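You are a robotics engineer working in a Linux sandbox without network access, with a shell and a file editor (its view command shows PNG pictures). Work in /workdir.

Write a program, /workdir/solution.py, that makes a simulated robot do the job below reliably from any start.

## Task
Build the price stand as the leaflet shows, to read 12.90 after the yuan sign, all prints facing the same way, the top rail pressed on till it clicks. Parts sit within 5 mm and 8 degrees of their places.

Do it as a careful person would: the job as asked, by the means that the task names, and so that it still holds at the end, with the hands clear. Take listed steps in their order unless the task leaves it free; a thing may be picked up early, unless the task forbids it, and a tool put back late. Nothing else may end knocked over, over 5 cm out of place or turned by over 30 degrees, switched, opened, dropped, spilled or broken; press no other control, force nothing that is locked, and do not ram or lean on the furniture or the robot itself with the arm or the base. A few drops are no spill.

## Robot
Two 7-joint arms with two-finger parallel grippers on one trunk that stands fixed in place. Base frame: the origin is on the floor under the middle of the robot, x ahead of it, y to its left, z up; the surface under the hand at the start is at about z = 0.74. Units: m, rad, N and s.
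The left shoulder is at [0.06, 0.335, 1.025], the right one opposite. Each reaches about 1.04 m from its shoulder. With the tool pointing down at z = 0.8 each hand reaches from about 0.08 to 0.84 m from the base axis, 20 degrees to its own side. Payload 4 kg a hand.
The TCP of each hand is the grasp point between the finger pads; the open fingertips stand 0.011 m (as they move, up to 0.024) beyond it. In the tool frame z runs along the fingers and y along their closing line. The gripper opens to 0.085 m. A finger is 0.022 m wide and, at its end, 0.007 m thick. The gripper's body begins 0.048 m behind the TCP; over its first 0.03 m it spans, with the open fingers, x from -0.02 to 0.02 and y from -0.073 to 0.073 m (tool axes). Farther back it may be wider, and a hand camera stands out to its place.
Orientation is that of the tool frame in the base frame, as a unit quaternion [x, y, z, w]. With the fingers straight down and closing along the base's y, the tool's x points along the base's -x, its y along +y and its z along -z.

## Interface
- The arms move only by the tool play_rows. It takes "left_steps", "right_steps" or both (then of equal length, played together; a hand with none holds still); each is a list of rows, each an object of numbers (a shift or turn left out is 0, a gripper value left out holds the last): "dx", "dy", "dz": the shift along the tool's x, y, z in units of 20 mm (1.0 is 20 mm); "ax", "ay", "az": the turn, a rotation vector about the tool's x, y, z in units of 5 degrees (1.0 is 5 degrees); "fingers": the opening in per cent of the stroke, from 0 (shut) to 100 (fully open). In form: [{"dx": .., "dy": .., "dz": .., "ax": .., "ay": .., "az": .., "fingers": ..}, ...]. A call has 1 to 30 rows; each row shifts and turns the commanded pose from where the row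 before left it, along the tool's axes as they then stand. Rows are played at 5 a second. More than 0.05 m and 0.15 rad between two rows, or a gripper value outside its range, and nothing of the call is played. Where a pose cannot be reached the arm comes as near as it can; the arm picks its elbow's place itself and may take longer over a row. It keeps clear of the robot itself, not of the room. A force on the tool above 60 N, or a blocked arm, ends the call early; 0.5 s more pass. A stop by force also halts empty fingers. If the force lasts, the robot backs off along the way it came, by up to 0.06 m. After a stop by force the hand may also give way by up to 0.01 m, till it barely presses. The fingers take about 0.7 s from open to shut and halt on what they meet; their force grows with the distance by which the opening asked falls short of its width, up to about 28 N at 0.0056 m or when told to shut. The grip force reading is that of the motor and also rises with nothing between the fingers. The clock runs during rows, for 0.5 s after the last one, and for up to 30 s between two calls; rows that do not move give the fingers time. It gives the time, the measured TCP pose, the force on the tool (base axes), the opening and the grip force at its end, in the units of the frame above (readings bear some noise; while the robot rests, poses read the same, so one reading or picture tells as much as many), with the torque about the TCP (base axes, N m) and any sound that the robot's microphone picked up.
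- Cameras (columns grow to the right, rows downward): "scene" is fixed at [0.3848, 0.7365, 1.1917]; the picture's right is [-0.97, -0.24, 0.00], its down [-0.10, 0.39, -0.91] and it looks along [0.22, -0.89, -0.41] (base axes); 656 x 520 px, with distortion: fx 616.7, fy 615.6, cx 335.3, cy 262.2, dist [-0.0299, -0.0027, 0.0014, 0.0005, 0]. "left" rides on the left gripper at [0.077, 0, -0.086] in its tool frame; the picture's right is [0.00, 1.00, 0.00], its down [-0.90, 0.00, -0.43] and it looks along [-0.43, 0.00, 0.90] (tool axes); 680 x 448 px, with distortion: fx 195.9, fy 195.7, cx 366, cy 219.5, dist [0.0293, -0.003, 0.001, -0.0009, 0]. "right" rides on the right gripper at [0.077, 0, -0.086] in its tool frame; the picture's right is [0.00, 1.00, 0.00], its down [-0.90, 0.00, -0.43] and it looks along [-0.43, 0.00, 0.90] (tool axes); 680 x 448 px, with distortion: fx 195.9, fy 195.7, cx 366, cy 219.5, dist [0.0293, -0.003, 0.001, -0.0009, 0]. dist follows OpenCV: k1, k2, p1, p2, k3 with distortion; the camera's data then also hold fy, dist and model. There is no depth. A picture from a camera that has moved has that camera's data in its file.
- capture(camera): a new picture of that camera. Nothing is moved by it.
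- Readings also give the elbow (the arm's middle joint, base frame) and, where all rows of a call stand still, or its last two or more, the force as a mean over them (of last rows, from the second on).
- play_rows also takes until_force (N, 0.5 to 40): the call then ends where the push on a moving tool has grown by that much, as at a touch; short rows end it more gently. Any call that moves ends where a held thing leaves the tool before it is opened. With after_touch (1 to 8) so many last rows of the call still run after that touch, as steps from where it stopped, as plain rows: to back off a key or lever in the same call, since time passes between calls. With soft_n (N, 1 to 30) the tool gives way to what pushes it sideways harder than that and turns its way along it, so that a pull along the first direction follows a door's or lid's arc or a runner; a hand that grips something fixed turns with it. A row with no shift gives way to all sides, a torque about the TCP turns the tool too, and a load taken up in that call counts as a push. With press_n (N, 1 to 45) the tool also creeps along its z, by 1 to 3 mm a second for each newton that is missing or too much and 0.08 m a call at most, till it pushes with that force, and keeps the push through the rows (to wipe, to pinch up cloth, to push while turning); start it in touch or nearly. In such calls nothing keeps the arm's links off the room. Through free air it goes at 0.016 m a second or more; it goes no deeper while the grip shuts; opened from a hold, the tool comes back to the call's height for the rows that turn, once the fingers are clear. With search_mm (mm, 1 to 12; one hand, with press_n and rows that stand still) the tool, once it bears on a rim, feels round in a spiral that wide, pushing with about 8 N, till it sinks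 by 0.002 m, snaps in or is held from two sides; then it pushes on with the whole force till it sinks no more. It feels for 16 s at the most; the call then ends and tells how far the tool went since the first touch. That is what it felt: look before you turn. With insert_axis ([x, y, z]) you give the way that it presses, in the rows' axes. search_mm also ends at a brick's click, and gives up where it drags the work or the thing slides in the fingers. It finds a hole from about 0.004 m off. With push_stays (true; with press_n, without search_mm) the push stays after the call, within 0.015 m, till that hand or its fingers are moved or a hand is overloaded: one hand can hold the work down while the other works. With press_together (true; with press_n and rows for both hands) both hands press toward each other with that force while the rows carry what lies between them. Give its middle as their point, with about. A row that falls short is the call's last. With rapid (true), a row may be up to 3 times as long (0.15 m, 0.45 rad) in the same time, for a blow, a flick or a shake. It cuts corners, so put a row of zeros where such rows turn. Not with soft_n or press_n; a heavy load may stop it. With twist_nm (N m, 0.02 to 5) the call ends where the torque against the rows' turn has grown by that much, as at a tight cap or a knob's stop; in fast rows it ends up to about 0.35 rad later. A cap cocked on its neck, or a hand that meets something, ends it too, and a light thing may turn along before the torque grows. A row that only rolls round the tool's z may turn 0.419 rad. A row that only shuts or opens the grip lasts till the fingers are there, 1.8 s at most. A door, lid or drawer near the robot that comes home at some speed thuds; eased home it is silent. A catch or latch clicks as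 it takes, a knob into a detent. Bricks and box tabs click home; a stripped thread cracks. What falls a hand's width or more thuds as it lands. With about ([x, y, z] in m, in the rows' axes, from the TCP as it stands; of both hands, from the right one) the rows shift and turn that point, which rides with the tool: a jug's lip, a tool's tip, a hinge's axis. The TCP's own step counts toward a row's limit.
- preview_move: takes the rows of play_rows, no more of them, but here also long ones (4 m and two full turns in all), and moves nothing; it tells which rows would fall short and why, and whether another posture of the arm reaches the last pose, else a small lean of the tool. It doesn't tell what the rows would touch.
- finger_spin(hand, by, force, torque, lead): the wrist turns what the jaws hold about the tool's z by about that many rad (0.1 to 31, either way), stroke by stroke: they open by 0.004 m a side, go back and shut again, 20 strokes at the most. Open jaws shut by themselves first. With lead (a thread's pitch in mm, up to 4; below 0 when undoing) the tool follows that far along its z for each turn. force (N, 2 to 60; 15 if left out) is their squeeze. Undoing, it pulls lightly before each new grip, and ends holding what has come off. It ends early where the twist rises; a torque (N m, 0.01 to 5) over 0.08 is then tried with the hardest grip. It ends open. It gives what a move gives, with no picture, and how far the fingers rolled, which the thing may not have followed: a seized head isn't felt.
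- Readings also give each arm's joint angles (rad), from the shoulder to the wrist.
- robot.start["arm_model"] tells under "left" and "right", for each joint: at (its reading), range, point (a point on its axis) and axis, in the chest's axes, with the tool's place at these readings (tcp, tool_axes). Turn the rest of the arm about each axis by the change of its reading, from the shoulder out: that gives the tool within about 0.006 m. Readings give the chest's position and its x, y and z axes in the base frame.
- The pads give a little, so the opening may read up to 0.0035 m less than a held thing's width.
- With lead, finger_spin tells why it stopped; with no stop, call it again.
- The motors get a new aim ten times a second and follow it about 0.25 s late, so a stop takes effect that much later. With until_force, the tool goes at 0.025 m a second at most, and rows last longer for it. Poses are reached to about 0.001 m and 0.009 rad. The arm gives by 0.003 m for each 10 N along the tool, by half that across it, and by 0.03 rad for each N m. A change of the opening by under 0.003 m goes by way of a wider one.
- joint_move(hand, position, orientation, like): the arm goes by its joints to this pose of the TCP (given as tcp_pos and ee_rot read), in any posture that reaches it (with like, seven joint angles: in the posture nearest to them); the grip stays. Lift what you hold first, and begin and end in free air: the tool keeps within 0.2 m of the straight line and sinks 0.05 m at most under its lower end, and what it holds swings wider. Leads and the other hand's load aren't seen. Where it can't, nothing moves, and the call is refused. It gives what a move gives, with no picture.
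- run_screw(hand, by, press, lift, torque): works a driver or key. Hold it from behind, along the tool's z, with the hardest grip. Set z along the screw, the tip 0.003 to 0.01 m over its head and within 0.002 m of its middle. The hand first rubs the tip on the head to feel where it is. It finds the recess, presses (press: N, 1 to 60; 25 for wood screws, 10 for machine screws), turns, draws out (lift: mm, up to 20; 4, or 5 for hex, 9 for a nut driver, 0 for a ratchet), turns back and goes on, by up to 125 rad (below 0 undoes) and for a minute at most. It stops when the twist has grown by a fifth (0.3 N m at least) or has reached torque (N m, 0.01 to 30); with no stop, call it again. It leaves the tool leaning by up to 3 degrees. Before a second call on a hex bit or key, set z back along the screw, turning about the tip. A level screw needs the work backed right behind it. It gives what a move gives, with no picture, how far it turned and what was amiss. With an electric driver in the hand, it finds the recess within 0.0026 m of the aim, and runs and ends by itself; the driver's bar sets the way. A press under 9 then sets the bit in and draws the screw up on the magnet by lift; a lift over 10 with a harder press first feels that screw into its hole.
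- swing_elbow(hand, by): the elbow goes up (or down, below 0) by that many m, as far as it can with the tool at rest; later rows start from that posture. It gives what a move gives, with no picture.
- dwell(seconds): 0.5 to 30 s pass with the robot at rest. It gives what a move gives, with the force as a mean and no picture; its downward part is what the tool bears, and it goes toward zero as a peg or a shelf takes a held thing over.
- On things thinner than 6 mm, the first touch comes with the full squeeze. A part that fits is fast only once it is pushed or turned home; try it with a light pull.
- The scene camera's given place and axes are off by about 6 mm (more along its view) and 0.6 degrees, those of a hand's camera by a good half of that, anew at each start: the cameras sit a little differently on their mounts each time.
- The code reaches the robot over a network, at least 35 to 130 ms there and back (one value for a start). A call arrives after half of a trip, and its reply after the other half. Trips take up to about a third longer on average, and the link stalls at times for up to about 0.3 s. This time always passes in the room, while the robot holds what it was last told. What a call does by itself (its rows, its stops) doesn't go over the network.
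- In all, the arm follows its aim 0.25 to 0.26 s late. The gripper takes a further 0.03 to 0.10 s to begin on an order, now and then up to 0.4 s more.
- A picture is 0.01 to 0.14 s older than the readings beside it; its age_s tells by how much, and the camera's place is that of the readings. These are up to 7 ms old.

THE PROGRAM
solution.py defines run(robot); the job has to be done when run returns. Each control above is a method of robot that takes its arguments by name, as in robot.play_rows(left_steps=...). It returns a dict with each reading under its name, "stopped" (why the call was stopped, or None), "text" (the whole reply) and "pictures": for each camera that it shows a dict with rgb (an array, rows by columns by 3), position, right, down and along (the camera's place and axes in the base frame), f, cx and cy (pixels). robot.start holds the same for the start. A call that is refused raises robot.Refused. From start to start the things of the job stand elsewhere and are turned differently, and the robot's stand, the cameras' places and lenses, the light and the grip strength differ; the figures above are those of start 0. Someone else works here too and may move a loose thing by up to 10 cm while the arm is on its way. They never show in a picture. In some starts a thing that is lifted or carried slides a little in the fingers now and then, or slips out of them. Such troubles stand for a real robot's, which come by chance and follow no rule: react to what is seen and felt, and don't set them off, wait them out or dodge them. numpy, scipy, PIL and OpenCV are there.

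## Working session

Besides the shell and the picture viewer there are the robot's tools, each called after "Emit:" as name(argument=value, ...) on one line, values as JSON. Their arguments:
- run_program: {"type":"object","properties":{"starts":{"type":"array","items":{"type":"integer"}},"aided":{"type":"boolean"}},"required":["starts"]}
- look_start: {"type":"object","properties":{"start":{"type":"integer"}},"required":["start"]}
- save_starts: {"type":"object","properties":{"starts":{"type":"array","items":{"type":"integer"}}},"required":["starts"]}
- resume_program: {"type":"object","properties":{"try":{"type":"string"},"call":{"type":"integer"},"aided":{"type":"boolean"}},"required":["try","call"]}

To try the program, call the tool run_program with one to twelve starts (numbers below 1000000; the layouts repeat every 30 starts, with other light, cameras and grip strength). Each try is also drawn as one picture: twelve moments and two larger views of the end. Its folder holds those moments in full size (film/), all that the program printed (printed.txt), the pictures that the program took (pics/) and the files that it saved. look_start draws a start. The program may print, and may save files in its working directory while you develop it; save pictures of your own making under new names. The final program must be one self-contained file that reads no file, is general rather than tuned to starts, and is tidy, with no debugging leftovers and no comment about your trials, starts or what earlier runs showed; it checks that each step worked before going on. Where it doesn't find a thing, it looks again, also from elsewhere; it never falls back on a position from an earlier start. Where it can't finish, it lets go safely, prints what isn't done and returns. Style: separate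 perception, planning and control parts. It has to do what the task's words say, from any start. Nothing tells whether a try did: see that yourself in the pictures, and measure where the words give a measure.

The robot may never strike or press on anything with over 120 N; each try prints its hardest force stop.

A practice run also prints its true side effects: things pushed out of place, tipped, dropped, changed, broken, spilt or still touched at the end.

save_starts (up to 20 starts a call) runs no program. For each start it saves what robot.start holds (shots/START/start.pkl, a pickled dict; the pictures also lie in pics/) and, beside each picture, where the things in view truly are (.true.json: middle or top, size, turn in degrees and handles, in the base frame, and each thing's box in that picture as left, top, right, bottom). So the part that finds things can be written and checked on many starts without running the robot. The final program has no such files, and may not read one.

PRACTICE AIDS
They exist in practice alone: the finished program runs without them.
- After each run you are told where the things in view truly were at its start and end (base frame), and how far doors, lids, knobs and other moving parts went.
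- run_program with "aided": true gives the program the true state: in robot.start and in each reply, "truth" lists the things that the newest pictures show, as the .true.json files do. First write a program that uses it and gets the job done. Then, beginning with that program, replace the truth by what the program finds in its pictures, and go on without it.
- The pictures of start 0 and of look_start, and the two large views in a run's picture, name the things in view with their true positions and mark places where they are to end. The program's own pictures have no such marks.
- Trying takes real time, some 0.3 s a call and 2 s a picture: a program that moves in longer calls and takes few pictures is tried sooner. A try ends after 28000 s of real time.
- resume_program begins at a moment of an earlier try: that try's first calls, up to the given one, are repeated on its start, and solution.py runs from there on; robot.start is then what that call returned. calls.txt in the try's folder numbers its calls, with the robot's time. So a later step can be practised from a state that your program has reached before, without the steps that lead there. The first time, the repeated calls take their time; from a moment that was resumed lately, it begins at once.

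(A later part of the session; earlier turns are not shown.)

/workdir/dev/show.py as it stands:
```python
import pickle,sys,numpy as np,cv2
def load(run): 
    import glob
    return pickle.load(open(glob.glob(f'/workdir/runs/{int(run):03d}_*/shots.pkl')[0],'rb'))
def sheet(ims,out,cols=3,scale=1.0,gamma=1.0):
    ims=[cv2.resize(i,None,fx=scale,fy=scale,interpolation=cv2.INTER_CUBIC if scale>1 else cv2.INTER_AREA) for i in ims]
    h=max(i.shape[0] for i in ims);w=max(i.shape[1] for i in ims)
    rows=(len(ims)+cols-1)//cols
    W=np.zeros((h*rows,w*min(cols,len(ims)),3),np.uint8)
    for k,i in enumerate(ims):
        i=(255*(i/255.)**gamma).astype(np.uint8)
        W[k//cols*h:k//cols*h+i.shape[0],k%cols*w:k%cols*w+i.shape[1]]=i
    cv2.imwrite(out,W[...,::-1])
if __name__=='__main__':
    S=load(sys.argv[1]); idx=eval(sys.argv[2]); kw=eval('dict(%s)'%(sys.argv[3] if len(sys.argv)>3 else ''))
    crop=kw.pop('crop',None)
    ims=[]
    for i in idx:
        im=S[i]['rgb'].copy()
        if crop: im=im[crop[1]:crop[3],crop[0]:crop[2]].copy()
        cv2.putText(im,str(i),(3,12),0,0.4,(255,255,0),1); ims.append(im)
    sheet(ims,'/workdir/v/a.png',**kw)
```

View /workdir/v/a.png

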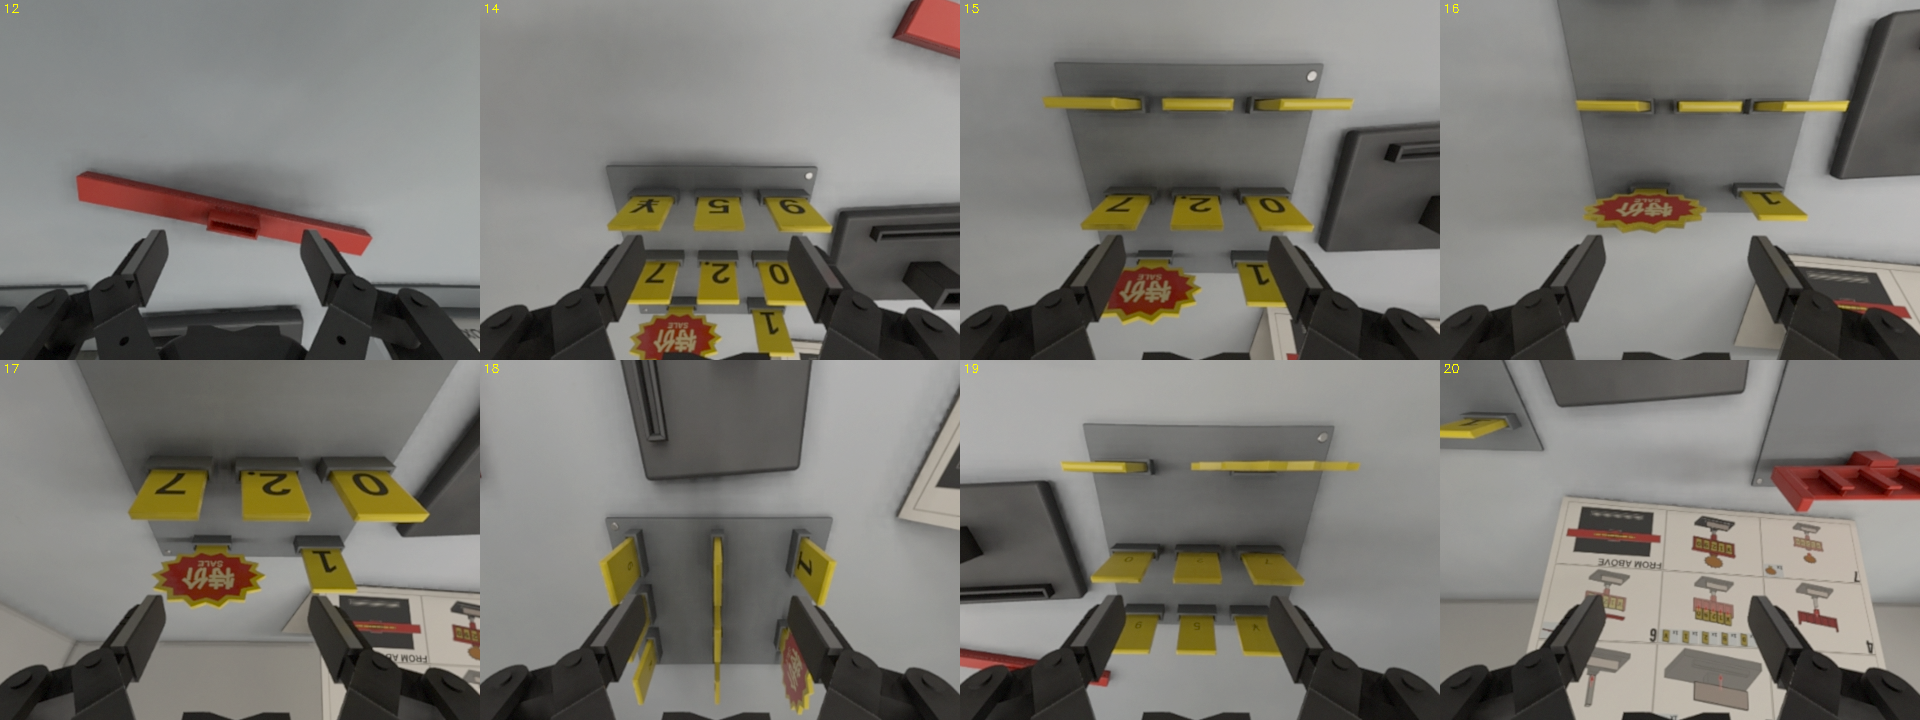

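```bash
cd /workdir; python3 - <<'E'
import sys; sys.path.insert(0,'dev')
from show import *
from scipy.spatial.transform import Rotation as Rot
np.set_printoptions(suppress=True,linewidth=200)
S=load(5)
for s in S[:-1]:
    h=s['cam']; r=s['read']; R=Rot.from_quat(r[h+'_ee_rot']).as_matrix(); p=np.array(r[h+'_tcp_pos'])
    C=np.c_[s['right'],s['down'],s['along']]
    print(h,(R.T@(s['position']-p)*1000).round(2),Rot.from_matrix(R.T@C).as_euler('xyz',degrees=True).round(2),s['age_s'])
print(S[13]['rgb'][150,335:380].T)
print(S[15]['rgb'][110:140,370].T)
print(S[4]['rgb'][200,255:275].T)
print(S[4]['rgb'][140:165,400].T)
E
for s in 0 1 2 3 4 5 6 7; do python3 -c "
import json;print([ (d['f'],d['fy'],d['cx'],d['cy'],d['dist']) for d in [json.load(open('shots/$s/pics/000_%s.json'%c)) for c in ['left','right']]])"; done
```

```text
left [ 77.7  -1.1 -86.8] [-25.51  -0.02  90.  ] 0.044
left [ 77.9  -1.4 -86.6] [-25.49  -0.02  90.01] 0.041
left [ 77.88   0.92 -86.71] [-25.52   0.05  90.03] 0.041
left [ 75.7   1.2 -86.8] [-25.44   0.01  90.06] 0.019
left [ 75.95   1.12 -87.15] [-25.43   0.02  90.1 ] 0.04
left [ 77.89  -1.08 -87.07] [-25.4   -0.05  90.09] 0.045
left [ 77.91  -0.88 -86.58] [-25.57   0.01  90.08] 0.019
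left [ 77.9   -1.25 -87.01] [-25.49   0.03  90.07] 0.017
left [ 77.87   1.14 -87.01] [-25.46  -0.02  90.12] 0.033
left [ 77.48  -1.35 -87.38] [-25.41  -0.02  90.06] 0.027
left [ 77.77  -0.85 -87.05] [-25.54  -0.06  90.11] 0.034
left [ 77.87  -0.85 -86.85] [-25.52  -0.07  90.11] 0.032
left [ 77.84  -1.27 -86.69] [-25.47  -0.    90.06] 0.019
left [ 78.05   0.99 -86.6 ] [-25.44   0.01  90.11] 0.019
right [ 77.5  -0.6 -86. ] [-25.5   -0.01  90.02] 0.045
right [ 77.7  -0.6 -85.9] [-25.5    0.01  90.  ] 0.042
right [ 77.6  -0.5 -85.9] [-25.51  -0.01  90.01] 0.042
right [ 77.55  -0.49 -86.5 ] [-25.47  -0.06  90.1 ] 0.038
right [ 76.51  -0.65 -85.94] [-25.45  -0.03  90.02] 0.016
right [ 76.13   0.44 -86.16] [-25.49  -0.04  90.02] 0.036
right [ 77.74  -0.49 -86.04] [-25.47   0.07  90.05] 0.046
[[108 106 104 102  98  96  94  90  89  89  95  96 107 125 128 127 126 124 124 124 122 120 118 117 116 115 115 114 113 112 113 111 111 108 109 107 107 105 105 103 103  93  75  70  66]
 [110 108 106 103  99  97  95  91  90  86  80  60  51  59  59  58  57  55  54  54  52  51  50  49  47  47  46  45  45  44  45  44  44  41  42  39  39  38  39  38  40  37  34  49  59]
 [110 108 106 103 100  98  95  92  90  87  80  59  48  55  55  53  52  51  50  51  48  48  47  45  43  43  42  41  40  39  40  39  39  36  38  36  36  34  35  34  35  33  32  48  59]]
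[[ 53  49  45  45  44  43  37  42  67 100 119 125 136 143 147 146 139 126 117 101  58  50  53  48  51  50  49  51  52  57]
 [ 52  49  45  46  45  44  36  37  57  86 101 105 116 122 126 125 117 105  98  87  49  46  52  48  52  50  49  51  52  56]
 [ 51  47  43  43  42  40  29  19  20  25  22  16  23  30  37  36  27  15  15  24  13  32  47  44  48  48  47  49  49  53]]
[[142 141 141 140 140 138 139 138 138 138 136 136 132  92  53  58  66  69  68  69]
 [145 144 145 144 144 141 142 141 141 141 140 139 136  94  54  59  67  70  68  69]
 [145 144 145 145 145 142 143 142 141 141 140 139 136  94  54  58  65  68  66  67]]
[[138 135 134 133 131 129 127 127 125 121 118 117 114  91  47  39  51  59  60  59  58  59  58  61  60]
 [143 140 139 138 136 134 133 132 130 125 122 122 118  94  48  39  51  58  59  59  58  59  59  61  60]
 [144 141 140 139 137 135 133 133 131 127 124 123 119  94  48  38  50  58  58  58  56  57  56  59  58]]
[(195.9, 195.7, 366.0, 219.5, [0.0293, -0.003, 0.001, -0.0009, 0]), (195.9, 195.7, 366.0, 219.5, [0.0293, -0.003, 0.001, -0.0009, 0])]
[(195.9, 195.7, 366.0, 219.5, [0.0293, -0.003, 0.001, -0.0009, 0]), (195.9, 195.7, 366.0, 219.5, [0.0293, -0.003, 0.001, -0.0009, 0])]
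[(195.9, 195.7, 366.0, 219.5, [0.0293, -0.003, 0.001, -0.0009, 0]), (195.9, 195.7, 366.0, 219.5, [0.0293, -0.003, 0.001, -0.0009, 0])]
[(195.9, 195.7, 366.0, 219.5, [0.0293, -0.003, 0.001, -0.0009, 0]), (195.9, 195.7, 366.0, 219.5, [0.0293, -0.003, 0.001, -0.0009, 0])]
[(195.9, 195.7, 366.0, 219.5, [0.0293, -0.003, 0.001, -0.0009, 0]), (195.9, 195.7, 366.0, 219.5, [0.0293, -0.003, 0.001, -0.0009, 0])]
[(195.9, 195.7, 366.0, 219.5, [0.0293, -0.003, 0.001, -0.0009, 0]), (195.9, 195.7, 366.0, 219.5, [0.0293, -0.003, 0.001, -0.0009, 0])]
[(195.9, 195.7, 366.0, 219.5, [0.0293, -0.003, 0.001, -0.0009, 0]), (195.9, 195.7, 366.0, 219.5, [0.0293, -0.003, 0.001, -0.0009, 0])]
[(195.9, 195.7, 366.0, 219.5, [0.0293, -0.003, 0.001, -0.0009, 0]), (195.9, 195.7, 366.0, 219.5, [0.0293, -0.003, 0.001, -0.0009, 0])]
```

```bash
cd /workdir; cat > dev/vis0.py <<'E'
import numpy as np, cv2
from scipy.spatial.transform import Rotation as Rot
from scipy.optimize import least_squares
np.set_printoptions(suppress=True,linewidth=200,precision=4)
def T(R=np.eye(3),p=(0,0,0)):
    M=np.eye(4);M[:3,:3]=R;M[:3,3]=p;return M
def tw(v): return T(Rot.from_rotvec(v[3:]).as_matrix(),v[:3])
def yawT(p,deg): return T(Rot.from_euler('z',deg,degrees=True).as_matrix(),p)
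def ap(M,P): return P@M[:3,:3].T+M[:3,3]
def camT(s):
    R=np.c_[s['right'],s['down'],s['along']];U,_,V=np.linalg.svd(R);return T(U@V,s['position'])
def proj(s,Pc):
    k1,k2,p1,p2,k3=s['dist'];x=Pc[...,0]/Pc[...,2];y=Pc[...,1]/Pc[...,2];r=x*x+y*y
    d=1+k1*r+k2*r*r
    return np.stack([s['f']*(x*d+2*p1*x*y+p2*(r+2*x*x))+s['cx'],s['fy']*(y*d+p1*(r+2*y*y)+2*p2*x*y)+s['cy']],-1)
def rays(s,uv):
    K=np.array([[s['f'],0,s['cx']],[0,s['fy'],s['cy']],[0,0,1]])
    q=cv2.undistortPointsIter(np.asarray(uv,float).reshape(-1,1,2),K,np.array(s['dist'],float),None,None,(3,20,1e-6)).reshape(-1,2)
    return np.c_[q,np.ones(len(q))]
def ortho(s,M,mount,plane,lim,res=0.1,off=0.):
    """rectified picture of a plane of the part frame M (mm)."""
    a=np.arange(lim[0],lim[1],res);b=np.arange(lim[3],lim[2],-res);A,B=np.meshgrid(a,b);O=A*0+off
    P={'xy':(A,B,O),'xz':(A,O,B),'yz':(O,A,B)}[plane];P=np.stack(P,-1)/1000
    uv=proj(s,ap(np.linalg.inv(camT(s)@mount)@M,P)).astype(np.float32)
    im=cv2.remap(s['rgb'],uv[...,0],uv[...,1],cv2.INTER_CUBIC)
    return im
def ticks(im,lim,res,step=5):
    im=im.copy()
    for x in np.arange(np.ceil(lim[0]/step)*step,lim[1],step):
        u=int(round((x-lim[0])/res)); cv2.line(im,(u,0),(u,8),(0,255,255),1)
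        if x%(2*step)==0: cv2.putText(im,'%d'%x,(u-10,22),0,0.4,(0,255,255),1)
        for y in np.arange(np.ceil(lim[2]/step)*step,lim[3],step): cv2.circle(im,(u,int(round((lim[3]-y)/res))),1,(0,255,255),-1)
    for y in np.arange(np.ceil(lim[2]/step)*step,lim[3],step):
        v=int(round((lim[3]-y)/res)); cv2.putText(im,'%d'%y,(2,v+4),0,0.4,(0,255,255),1)
    return im
E
cat > dev/ba.py <<'E'
# offline: camera mount from SIFT matches over many views
import sys; sys.path.insert(0,'dev')
from show import *; from vis0 import *
S=load(5)
# rack screw heads + corners would do; use edge model instead
foot=yawT([0.623,0.017,0.74],-86); cas=yawT([0.74,0.26,0.747],-90)
I=np.eye(4)
ims=[]
for i in (1,2,3,4):
    lim=(-100,100,-70,70); ims.append(ticks(ortho(S[i],foot,I,'xy',lim,0.25,15),lim,0.25,10))
sheet(ims,'v/a.png',cols=2,gamma=0.6)
E
python3 dev/ba.py
```

```text
(no output)
```

View /workdir/v/a.png

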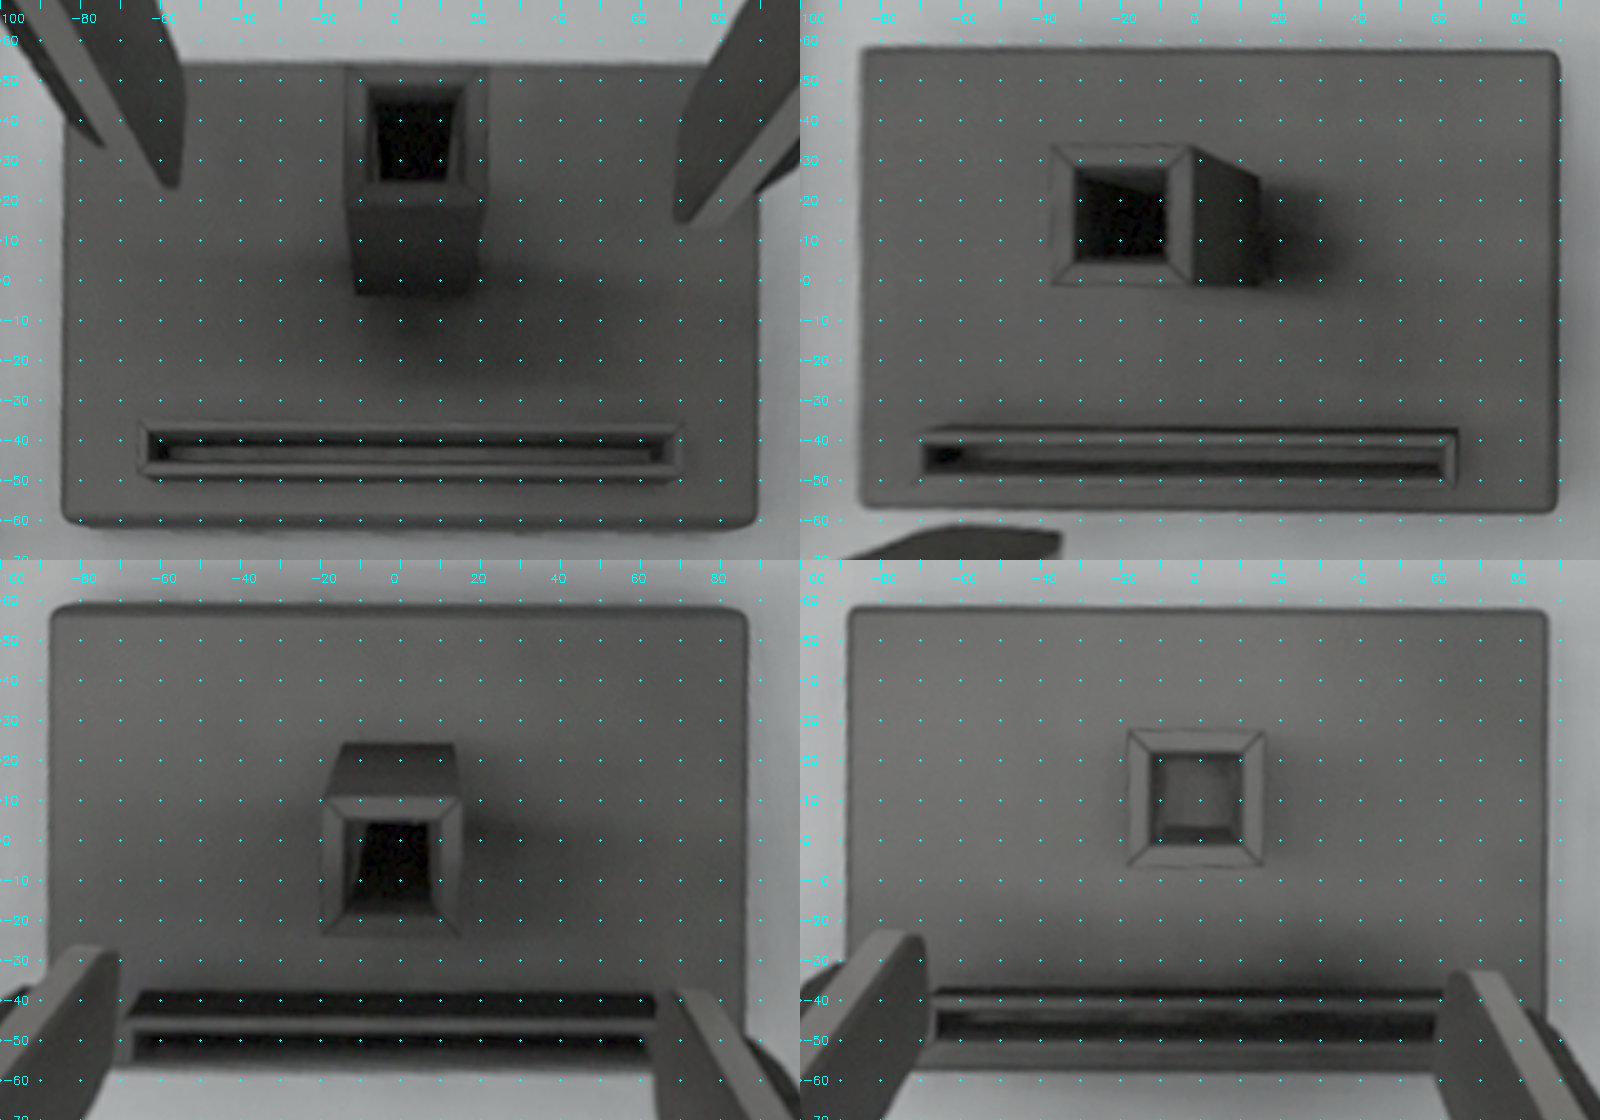

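```bash
cd /workdir; cat > dev/p_geom.py <<'E'
# ======================================================================================
# Geometry
# ======================================================================================

MM = 1e-3
EYE = np.eye(4)
inv = np.linalg.inv


def frame(rotation=np.eye(3), origin=(0, 0, 0)):
    pose = np.eye(4)
    pose[:3, :3], pose[:3, 3] = rotation, origin
    return pose


def shift(x=0.0, y=0.0, z=0.0):
    return frame(origin=(x, y, z))


def turn(axis, degrees):
    return frame(Rotation.from_euler(axis, degrees, degrees=True).as_matrix())


def twist(step):
    """The pose that a small shift (3 numbers) and rotation vector (3 more) stand for."""
    return frame(Rotation.from_rotvec(step[3:]).as_matrix(), step[:3])


def untwist(pose):
    return np.r_[pose[:3, 3], Rotation.from_matrix(pose[:3, :3]).as_rotvec()]


def carry(pose, points):
    return np.asarray(points, float) @ pose[:3, :3].T + pose[:3, 3]


def gap(a, b):
    """Distance (m) and angle (degrees) between two poses."""
    step = untwist(inv(a) @ b)
    return np.linalg.norm(step[:3]), np.degrees(np.linalg.norm(step[3:]))


def heading(vector):
    return np.degrees(np.arctan2(vector[1], vector[0]))


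def wrap(degrees):
    return (degrees + 180) % 360 - 180


def level(point, yaw):
    return shift(*point) @ turn("z", yaw)


def unit(vector):
    return vector / np.linalg.norm(vector, axis=-1, keepdims=True)


def pointing_down(point, yaw, pitch=0.0):
    """A tool pose: its camera heads along yaw, its fingers lean that way by pitch."""
    return level(point, yaw) @ turn("y", 180 - pitch)


def box_hits(boxes, origin, rays):
    """For each ray, the multiple of it at which it first meets one of the boxes."""
    with np.errstate(divide="ignore", invalid="ignore"):
        walls = (boxes[None] - origin) / rays[:, None, None, :]
    enter = np.nanmax(walls.min(2), axis=2)
    leave = np.nanmin(walls.max(2), axis=2)
    return np.where((enter < leave) & (leave > 0), enter, np.inf).min(1)
E
cat > dev/fit0.py <<'E'
import sys; sys.path.insert(0,'dev')
import numpy as np, cv2
from scipy.spatial.transform import Rotation
exec(open('dev/p_geom.py').read())
from show import *
from vis0 import proj, rays as pixrays, camT, ortho, ticks
from scipy.optimize import least_squares
from scipy import ndimage
def B(x0,x1,y0,y1,z0,z1): return np.array([[x0,y0,z0],[x1,y1,z1]])*MM
def gripper(w):
    w=w*1000/2; tip=11+13.3*np.sqrt(max(0,1-(w/42.6)**2))
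    out=[B(-38,38,-40,40,-200,-62)]
    for s in (1,-1):
        for (x,y0,y1,z0,z1) in [(13,w-1.5,w+10,tip-40,tip+2),(13,w,w+15,tip-40,tip-10),(21,w-3,w+30,tip-58,tip-36),(21,min(w,15)-3,w+36,-80,tip-52)]:
            out.append(B(-x,x,min(s*y0,s*y1),max(s*y0,s*y1),z0,z1))
    return np.array(out)
def samples(boxes,step=2*MM):
    I=[];U=[];A=[]
    for i,b in enumerate(boxes):
        for a in range(3):
            L=b[1,a]-b[0,a]; n=int((L-2*MM)/step)
            if n<1: continue
            for t in (np.arange(n)+.5)/n:
                for p in (0,1):
                    for q in (0,1):
                        u=np.zeros(3);u[a]=(MM+t*(L-2*MM))/L;u[(a+1)%3]=p;u[(a+2)%3]=q
                        I.append(i);U.append(u);A.append(a)
    return np.array(I),np.array(U),np.array(A)
def pts(boxes,I,U,r=0):
    lo=boxes[I,0]+r;hi=boxes[I,1]-r; return lo+U*(hi-lo)
FEAT={'red':lambda c:(c[...,0]-c[...,1])/(c[...,0]+c[...,1]+20)*3,'yellow':lambda c:(c[...,1]-c[...,2])/(c[...,1]+c[...,2]+20)*2,'dark':lambda c:-np.log(c.mean(-1)+60)*2,'light':lambda c:np.log(c.mean(-1)+60)*2}
LIN={'red':np.array([1,-.5,-.5]),'yellow':np.array([0,1,-1.]),'dark':np.ones(3),'light':np.ones(3)}
def toolT(s):
    h=s['cam'];r=s['read'];C=camT(s)
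    return C@inv(frame(Rotation.from_euler('xyz',[-25.47,0,90.05],degrees=True).as_matrix(),[.077,0,-.086]))
def match(s,C,M,boxes,kind,rng,others=(),step=2*MM,internal=False,thr=0.12):
    I,U,A=samples(boxes,step); P=pts(boxes,I,U); K=inv(C)@M; o=inv(K)[:3,3]
    ar=np.arange(len(I)); sg=2*U-1
    f1=sg[ar,(A+1)%3]*(o-P)[ar,(A+1)%3]>0; f2=sg[ar,(A+2)%3]*(o-P)[ar,(A+2)%3]>0
    Pc=carry(K,P); ok=(f1!=f2)&(Pc[:,2]>0.02)&(np.abs(Pc[:,:2]).max(1)<2*Pc[:,2])
    I,U,A,P,sg=I[ok],U[ok],A[ok],P[ok],sg[ok]
    D=np.eye(3)[A]; N=unit(np.cross(D,P-o)); N*=np.sign((N*sg*(1-D)).sum(1))[:,None]
    px=np.linalg.norm(P-o,axis=1)[:,None]/s['f']
    ok=box_hits(boxes+np.array([1,-1])[:,None]*5e-5,o,P-o)>0.999
    for k in (.3,2.5):
        h=box_hits(boxes,o,P+N*px*k-o); ok&=(h>1.02) if internal else np.isinf(h)
    ok&=np.isfinite(box_hits(boxes,o,P-N*px*2-o))
    obs=list(others)
    if s['cam']!='scene': obs.append((toolT(s),gripper(s['read'][s['cam']+'_gripper_width']),False))
    for (Mo,bo,same) in obs:
        X=inv(Mo)@M
        for k in (-2,2.5): 
            h=box_hits(bo,carry(X,o),(P+N*px*k-o)@X[:3,:3].T); ok&=np.isinf(h) if same else h>1
    I,U,A,P,N,D=I[ok],U[ok],A[ok],P[ok],N[ok],D[ok]
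    uv=proj(s,carry(K,P)); t=proj(s,carry(K,P+D*1e-4))-uv; L=np.linalg.norm(t,axis=1); t=unit(t); n=np.c_[t[:,1],-t[:,0]]
    n*=np.sign(((proj(s,carry(K,P+N*1e-4))-uv)*n).sum(1))[:,None]
    H,W=s['rgb'].shape[:2]; ok=(uv.min(1)>rng+4)&(uv[:,0]<W-rng-5)&(uv[:,1]<H-rng-5)&(L*step/1e-4>0.7)
    I,U,N,uv,t,n=I[ok],U[ok],N[ok],uv[ok],t[ok],n[ok]
    if not len(I): return None
    im=s['rgb'].astype(np.float32)
    def prof(c,ss):
        out=0
        for k in (-1,0,1):
            q=(c[:,None]+ss[None,:,None]*n[:,None]+k*0.7*t[:,None]).astype(np.float32); out=out+cv2.remap(im,q[...,0],q[...,1],cv2.INTER_LINEAR)/3
        return out
    ss=np.arange(-rng-1,rng+1.01,.5); F=FEAT[kind](prof(uv,ss)); g=F[:,:-4]-F[:,4:]; ss=ss[2:-2]
    j=(g*np.exp(-.5*(ss/rng/1.2)**2)).argmax(1); st=g[np.arange(len(j)),j]; d=ss[j]
    for _ in range(3):
        w=np.linspace(-1.5,1.5,13); F=prof(uv+d[:,None]*n,w)@LIN[kind]; a=np.clip((F-F[:,-1:])/(F[:,:1]-F[:,-1:]+1e-6),0,1)
        d=d+np.trapezoid(a,w,axis=1)-1.5
    ok=(st>thr)&(np.abs(d-ss[j])<1.2)
    return dict(I=I[ok],U=U[ok],N=N[ok],n=n[ok],uv=(uv+d[:,None]*n)[ok],miss=uv[~ok])
def resid(s,C,M,boxes,m,r):
    P=pts(boxes,m['I'],m['U'],r)+m['N']*r
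    return ((proj(s,carry(inv(C)@M,P))-m['uv'])*m['n']).sum(1)
def wire(im,s,C,M,boxes,sc,col=(0,255,255),off=(0,0)):
    I,U,A=samples(boxes,.7*MM); P=pts(boxes,I,U); K=inv(C)@M; o=inv(K)[:3,3]
    ok=(box_hits(boxes+np.array([1,-1])[:,None]*5e-5,o,P-o)>0.999)&(carry(K,P)[:,2]>0.02)
    for q in ((proj(s,carry(K,P[ok]))-off+.5)*sc-.5).round().astype(int):
        if 0<=q[0]<im.shape[1] and 0<=q[1]<im.shape[0]: im[q[1],q[0]]=col
E
cat > dev/fit1.py <<'E'
exec(open('dev/fit0.py').read())
S=load(5)
def foot(d): return np.array([B(-90,90,-60,60,0,d['ft']),B(-13.5,13.5,12-13.5,12+13.5,d['ft'],52)])
def cass(d):
    W=d['cw'];pw=d['pw'];pd=d['pd'];top=d['ctop']
    o=[B(-W,-W+pw,-pd,pd,d['cb'],99),B(W-pw,W,-pd,pd,d['cb'],99),B(-W+pw,W-pw,d['bw'],d['bk'],d['cb'],top),B(-W+pw,W-pw,d['fr'],d['bk'],d['cb'],d['cb']+4),B(-12.5,12.5,-12.5,12.5,0,d['cb'])]
    for k in (-1.5,-.5,.5,1.5):
        x=k*d['pitch']; o+= [B(x-d['fw'],x+d['fw'],d['fr'],d['fr']+2.5,d['cb'],top),B(x-.7,x+.7,d['fr'],d['bk'],d['cb'],top)]
    return np.array(o)
def rail(d): return np.array([B(-112,112,-10,10,0,d['rt']),B(-d['rx'],d['rx'],-d['ry'],d['ry'],d['rt'],24)])
def tile(d): return np.array([B(-18,18,-2.5,2.5,0,62)])
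def plate(d): return np.array([B(-60,60,-2,2,0,36)])
D=dict(ft=14,cw=108.5,pw=10,pd=6,ctop=75,cb=28,bw=3,bk=6,fr=-6,pitch=39.5,fw=5,rt=12,rx=19,ry=5.5,r_foot=2,r_cass=.5,r_rail=.5,r_tile=.5,bias=0.)
parts={'foot':(foot,'dark',level([.623,.017,.74],-86),[0,1,2,3,4,11,18],'r_foot'),'cass':(cass,'red',level([.74,.26,.747],-90),[5,6,7,8,9,20],'r_cass'),'rail':(rail,'red',level([.446,.035,.74],-104),[11,12,13,2],'r_rail')}
for nm,(x,y) in dict(t9=(.55,-.14),t5=(.55,-.2),ty=(.55,-.26),t0=(.625,-.14),t2=(.625,-.2),t7=(.625,-.26),t1=(.7,-.14)).items():
    parts[nm]=(tile,'yellow',level([x,y,.746],-90),[14,15,16,17,18,19],'r_tile')
holder=np.array([B(-23,23,-7,7,0,13)])
free=['ft','cw','pw','pd','ctop','cb','bk','r_foot','r_rail','r_tile','rt','bias']
names=list(parts)
def unpack(x):
    mount={'left':twist(x[0:6]*MM),'right':twist(x[6:12]*MM)}; off={'left':EYE,'right':shift(*x[12:15]*MM)}
    M={n:parts[n][2]@twist(x[15+6*i:21+6*i]*MM) for i,n in enumerate(names)}
    d=dict(D); d.update({k:D[k]+v for k,v in zip(free,x[15+6*len(names):])})
    return (lambda s:off[s['cam']]@camT(s)@mount[s['cam']]),M,d
x=np.zeros(15+6*len(names)+len(free))
sig=np.r_[[3,3,3,6,6,6]*2,[1.5]*3,np.tile([3,3,1.5,15,15,15],len(names)),[3.]*len(free)]
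sig[15+3:15+5]=.1; sig[27+3:27+5]=.1
for rng in (10,6,4,3,2,2,2):
    C,M,d=unpack(x); ms=[]
    for n,(f,kind,_,vs,r) in parts.items():
        oth=[(M[k],parts[k][0](d),parts[k][1]==kind) for k in names if k!=n]+[(parts[k][2],holder,False) for k in names if k[0]=='t']
        for v in vs:
            m=match(S[v],C(S[v]),M[n],f(d),kind,rng,oth)
            if m: ms.append((n,v,m))
    def res(x,split=False):
        C,M,d=unpack(x); bx={n:parts[n][0](d) for n in names}; Cs={v:C(S[v]) for v in set(v for _,v,_ in ms)}
        rr=[resid(S[v],Cs[v],M[n],bx[n],m,d[parts[n][4]]*MM)+d['bias'] for n,v,m in ms]
        if split: return rr
        r=np.concatenate(rr); c=rng/6; return np.r_[np.sign(r)*c*np.sqrt(np.log1p((r/c)**2))/.6,x/sig]
    x=least_squares(res,x,max_nfev=6,diff_step=None).x
    print(rng,np.median(np.abs(np.concatenate(res(x,True)))))
C,M,d=unpack(x)
print(x[:15].round(2)); print({k:round(d[k],2) for k in free})
for i,n in enumerate(names): print(n,x[15+6*i:21+6*i].round(2))
print([(n,v,len(r),round(float(np.median(np.abs(r))),2)) for (n,v,m),r in zip(ms,res(x,True)) if len(r)>10 and n[0]!='t'])
pickle.dump(([C(s) if s['cam']!='scene' else None for s in S],M,d),open('dev/fit1.pkl','wb'))
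ims=[]
for v,n,(x0,y0) in [(1,'foot',(220,120)),(6,'cass',(190,130)),(9,'cass',(220,150)),(15,'t2',(210,100))]:
    im=cv2.resize(S[v]['rgb'][y0:y0+160,x0:x0+320],None,fx=3,fy=3,interpolation=cv2.INTER_CUBIC)
    for k in names: wire(im,S[v],C(S[v]),M[k],parts[k][0](d),3,off=(x0,y0))
    wire(im,S[v],C(S[v]),toolT(S[v]),gripper(.085),3,(0,255,0),(x0,y0)); ims.append(im)
sheet(ims,'v/a.png',cols=2,gamma=.7)
E
time python3 dev/fit1.py
```

```text
10 0.22223208786351392
6 0.2050510745328408
4 0.1876079146948635
3 0.16917194246109601
2 0.15012812739734555
2 0.15356927156497097
2 0.15477735472969814
[ 0.94  1.79 -5.22 -0.22  4.31 -0.8  -0.29  0.63  4.07  2.63 -0.64 -6.14 -0.33 -0.44  0.99]
{'ft': np.float64(14.9), 'cw': np.float64(108.37), 'pw': np.float64(10.28), 'pd': np.float64(6.31), 'ctop': np.float64(78.14), 'cb': np.float64(28.68), 'bk': np.float64(6.99), 'r_foot': np.float64(2.68), 'r_rail': np.float64(0.37), 'r_tile': np.float64(0.58), 'rt': np.float64(11.02), 'bias': np.float64(-0.2)}
foot [ 0.88 -1.61  3.31  0.   -0.   -3.46]
cass [ 0.66 -2.13  1.02 -7.81 -0.2   1.37]
rail [ 1.59 -0.84  1.79 -0.   -0.    5.85]
t9 [-0.34 -0.42  0.55  8.18 11.74 -3.55]
t5 [ 0.62 -1.63  0.77 -6.63  1.23  1.18]
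ty [ 0.38 -1.63  0.59 -9.72  0.45  7.12]
t0 [ 0.29 -0.76  0.87  3.64  4.68  2.94]
t2 [ 0.67 -1.23  0.7  -2.94 -0.22 -1.42]
t7 [  0.41  -1.76   0.65 -10.74   3.65   3.74]
t1 [ 0.26 -0.85  0.76  6.92  8.41 -8.82]
[('foot', 0, 288, 0.1), ('foot', 1, 238, 0.14), ('foot', 2, 266, 0.07), ('foot', 3, 252, 0.16), ('foot', 4, 236, 0.12), ('foot', 11, 219, 0.17), ('foot', 18, 128, 0.11), ('cass', 5, 311, 0.18), ('cass', 6, 326, 0.31), ('cass', 7, 336, 0.16), ('cass', 8, 258, 0.3), ('cass', 9, 246, 0.18), ('cass', 20, 244, 0.18), ('rail', 11, 240, 0.09), ('rail', 12, 215, 0.08), ('rail', 13, 214, 0.12), ('rail', 2, 180, 0.07)]
real	1m5.072s
user	1m12.703s
sys	0m0.631s
```

View /workdir/v/a.png

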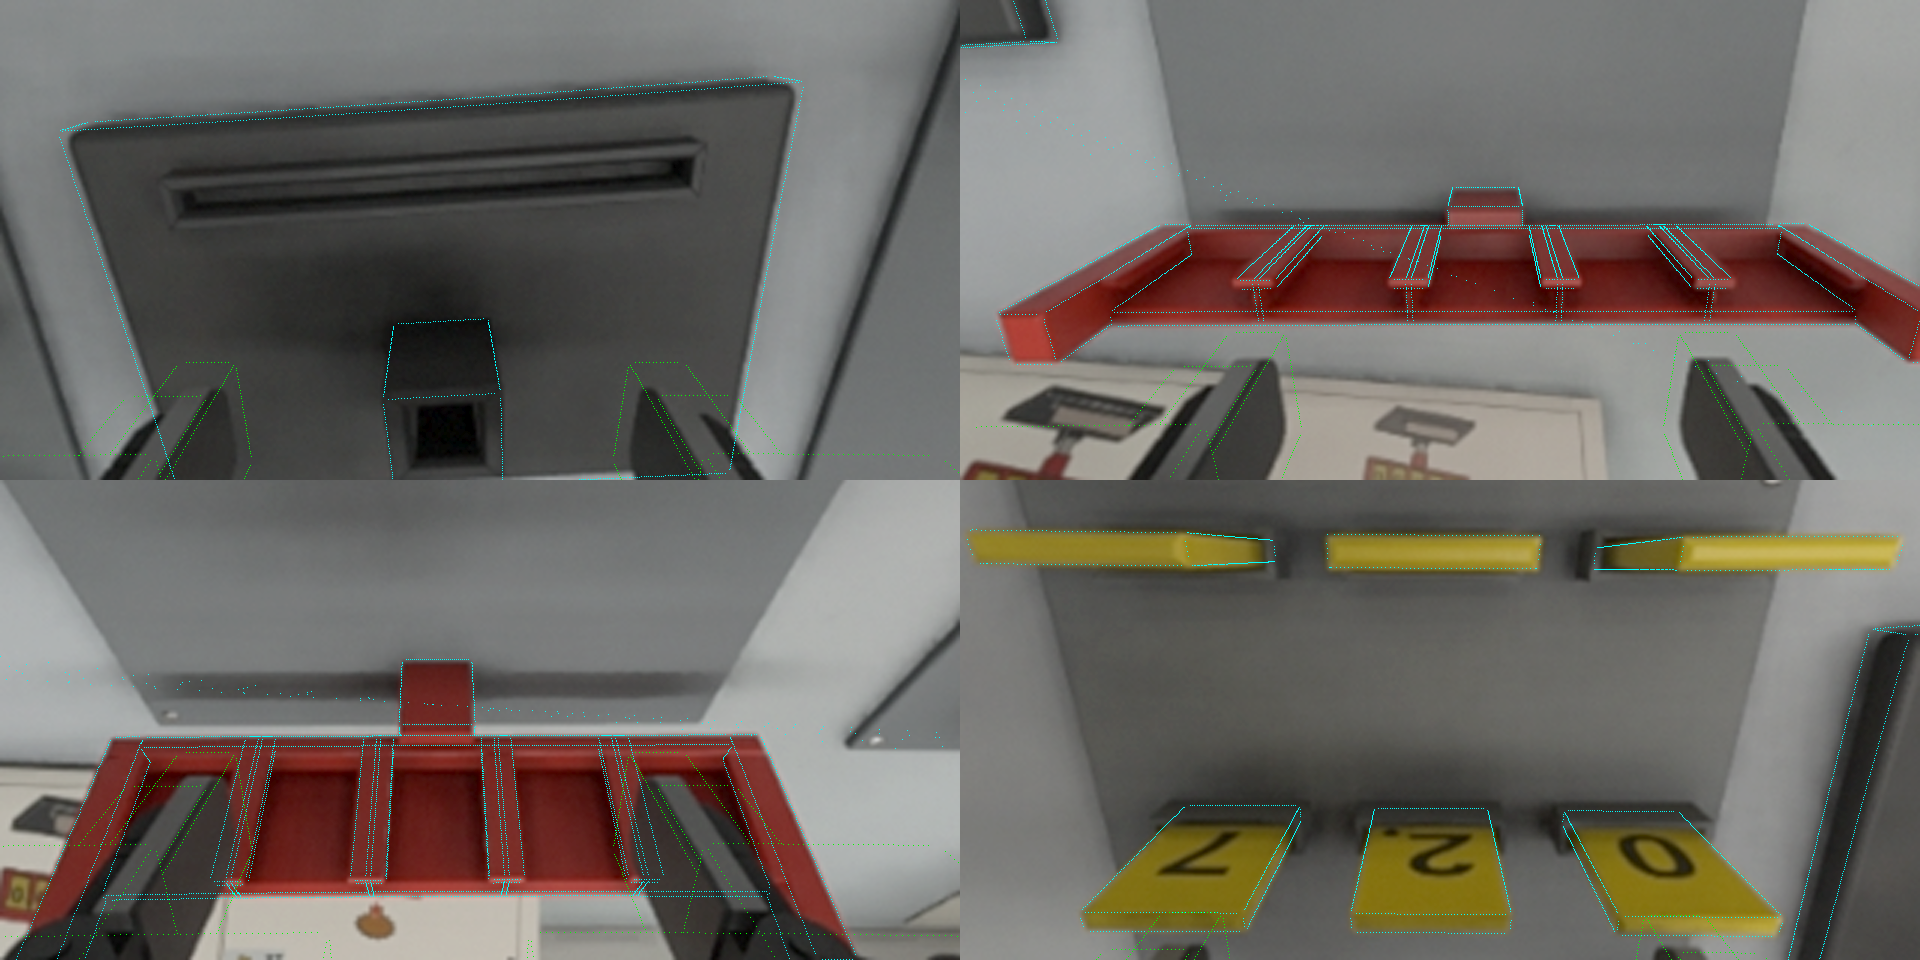

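```bash
cd /workdir; cat > dev/o1.py <<'E'
exec(open('dev/fit0.py').read())
S=load(5); Cs,M,d=pickle.load(open('dev/fit1.pkl','rb'))
def O(v,Mx,pl,lim,res,off,step=5): return ticks(ortho(S[v],Mx,inv(camT(S[v]))@Cs[v],pl,lim,res,off),lim,res,step)
f=M['foot'].copy()
ims=[O(6,M['cass'],'xy',(-112,8,-15,15),.125,78),O(8,M['cass'],'xy',(-8,112,-15,15),.125,78),O(9,M['cass'],'xz',(-60,60,20,85),.125,-6),
     O(4,f,'xy',(-60,60,-10,35),.125,50),O(1,f,'xy',(-80,40,-60,-25),.125,20),O(2,f,'xy',(-40,80,-60,-25),.125,20),O(13,M['rail'],'xy',(-60,60,-15,15),.125,23),O(17,level([.7005,-.245,.746],-90),'xz',(-60,60,0,80),.125,-2)]
W=np.zeros((1520,1920,3),np.uint8); y=[0,0]
for k,im in zip([0,0,0,0,1,1,1,1],ims):
    W[y[k]:y[k]+im.shape[0],960*k:960*k+im.shape[1]]=im; y[k]+=im.shape[0]+8
sheet([W],'v/a.png',gamma=.65)
E
python3 dev/o1.py
```

```text
(no output)
```

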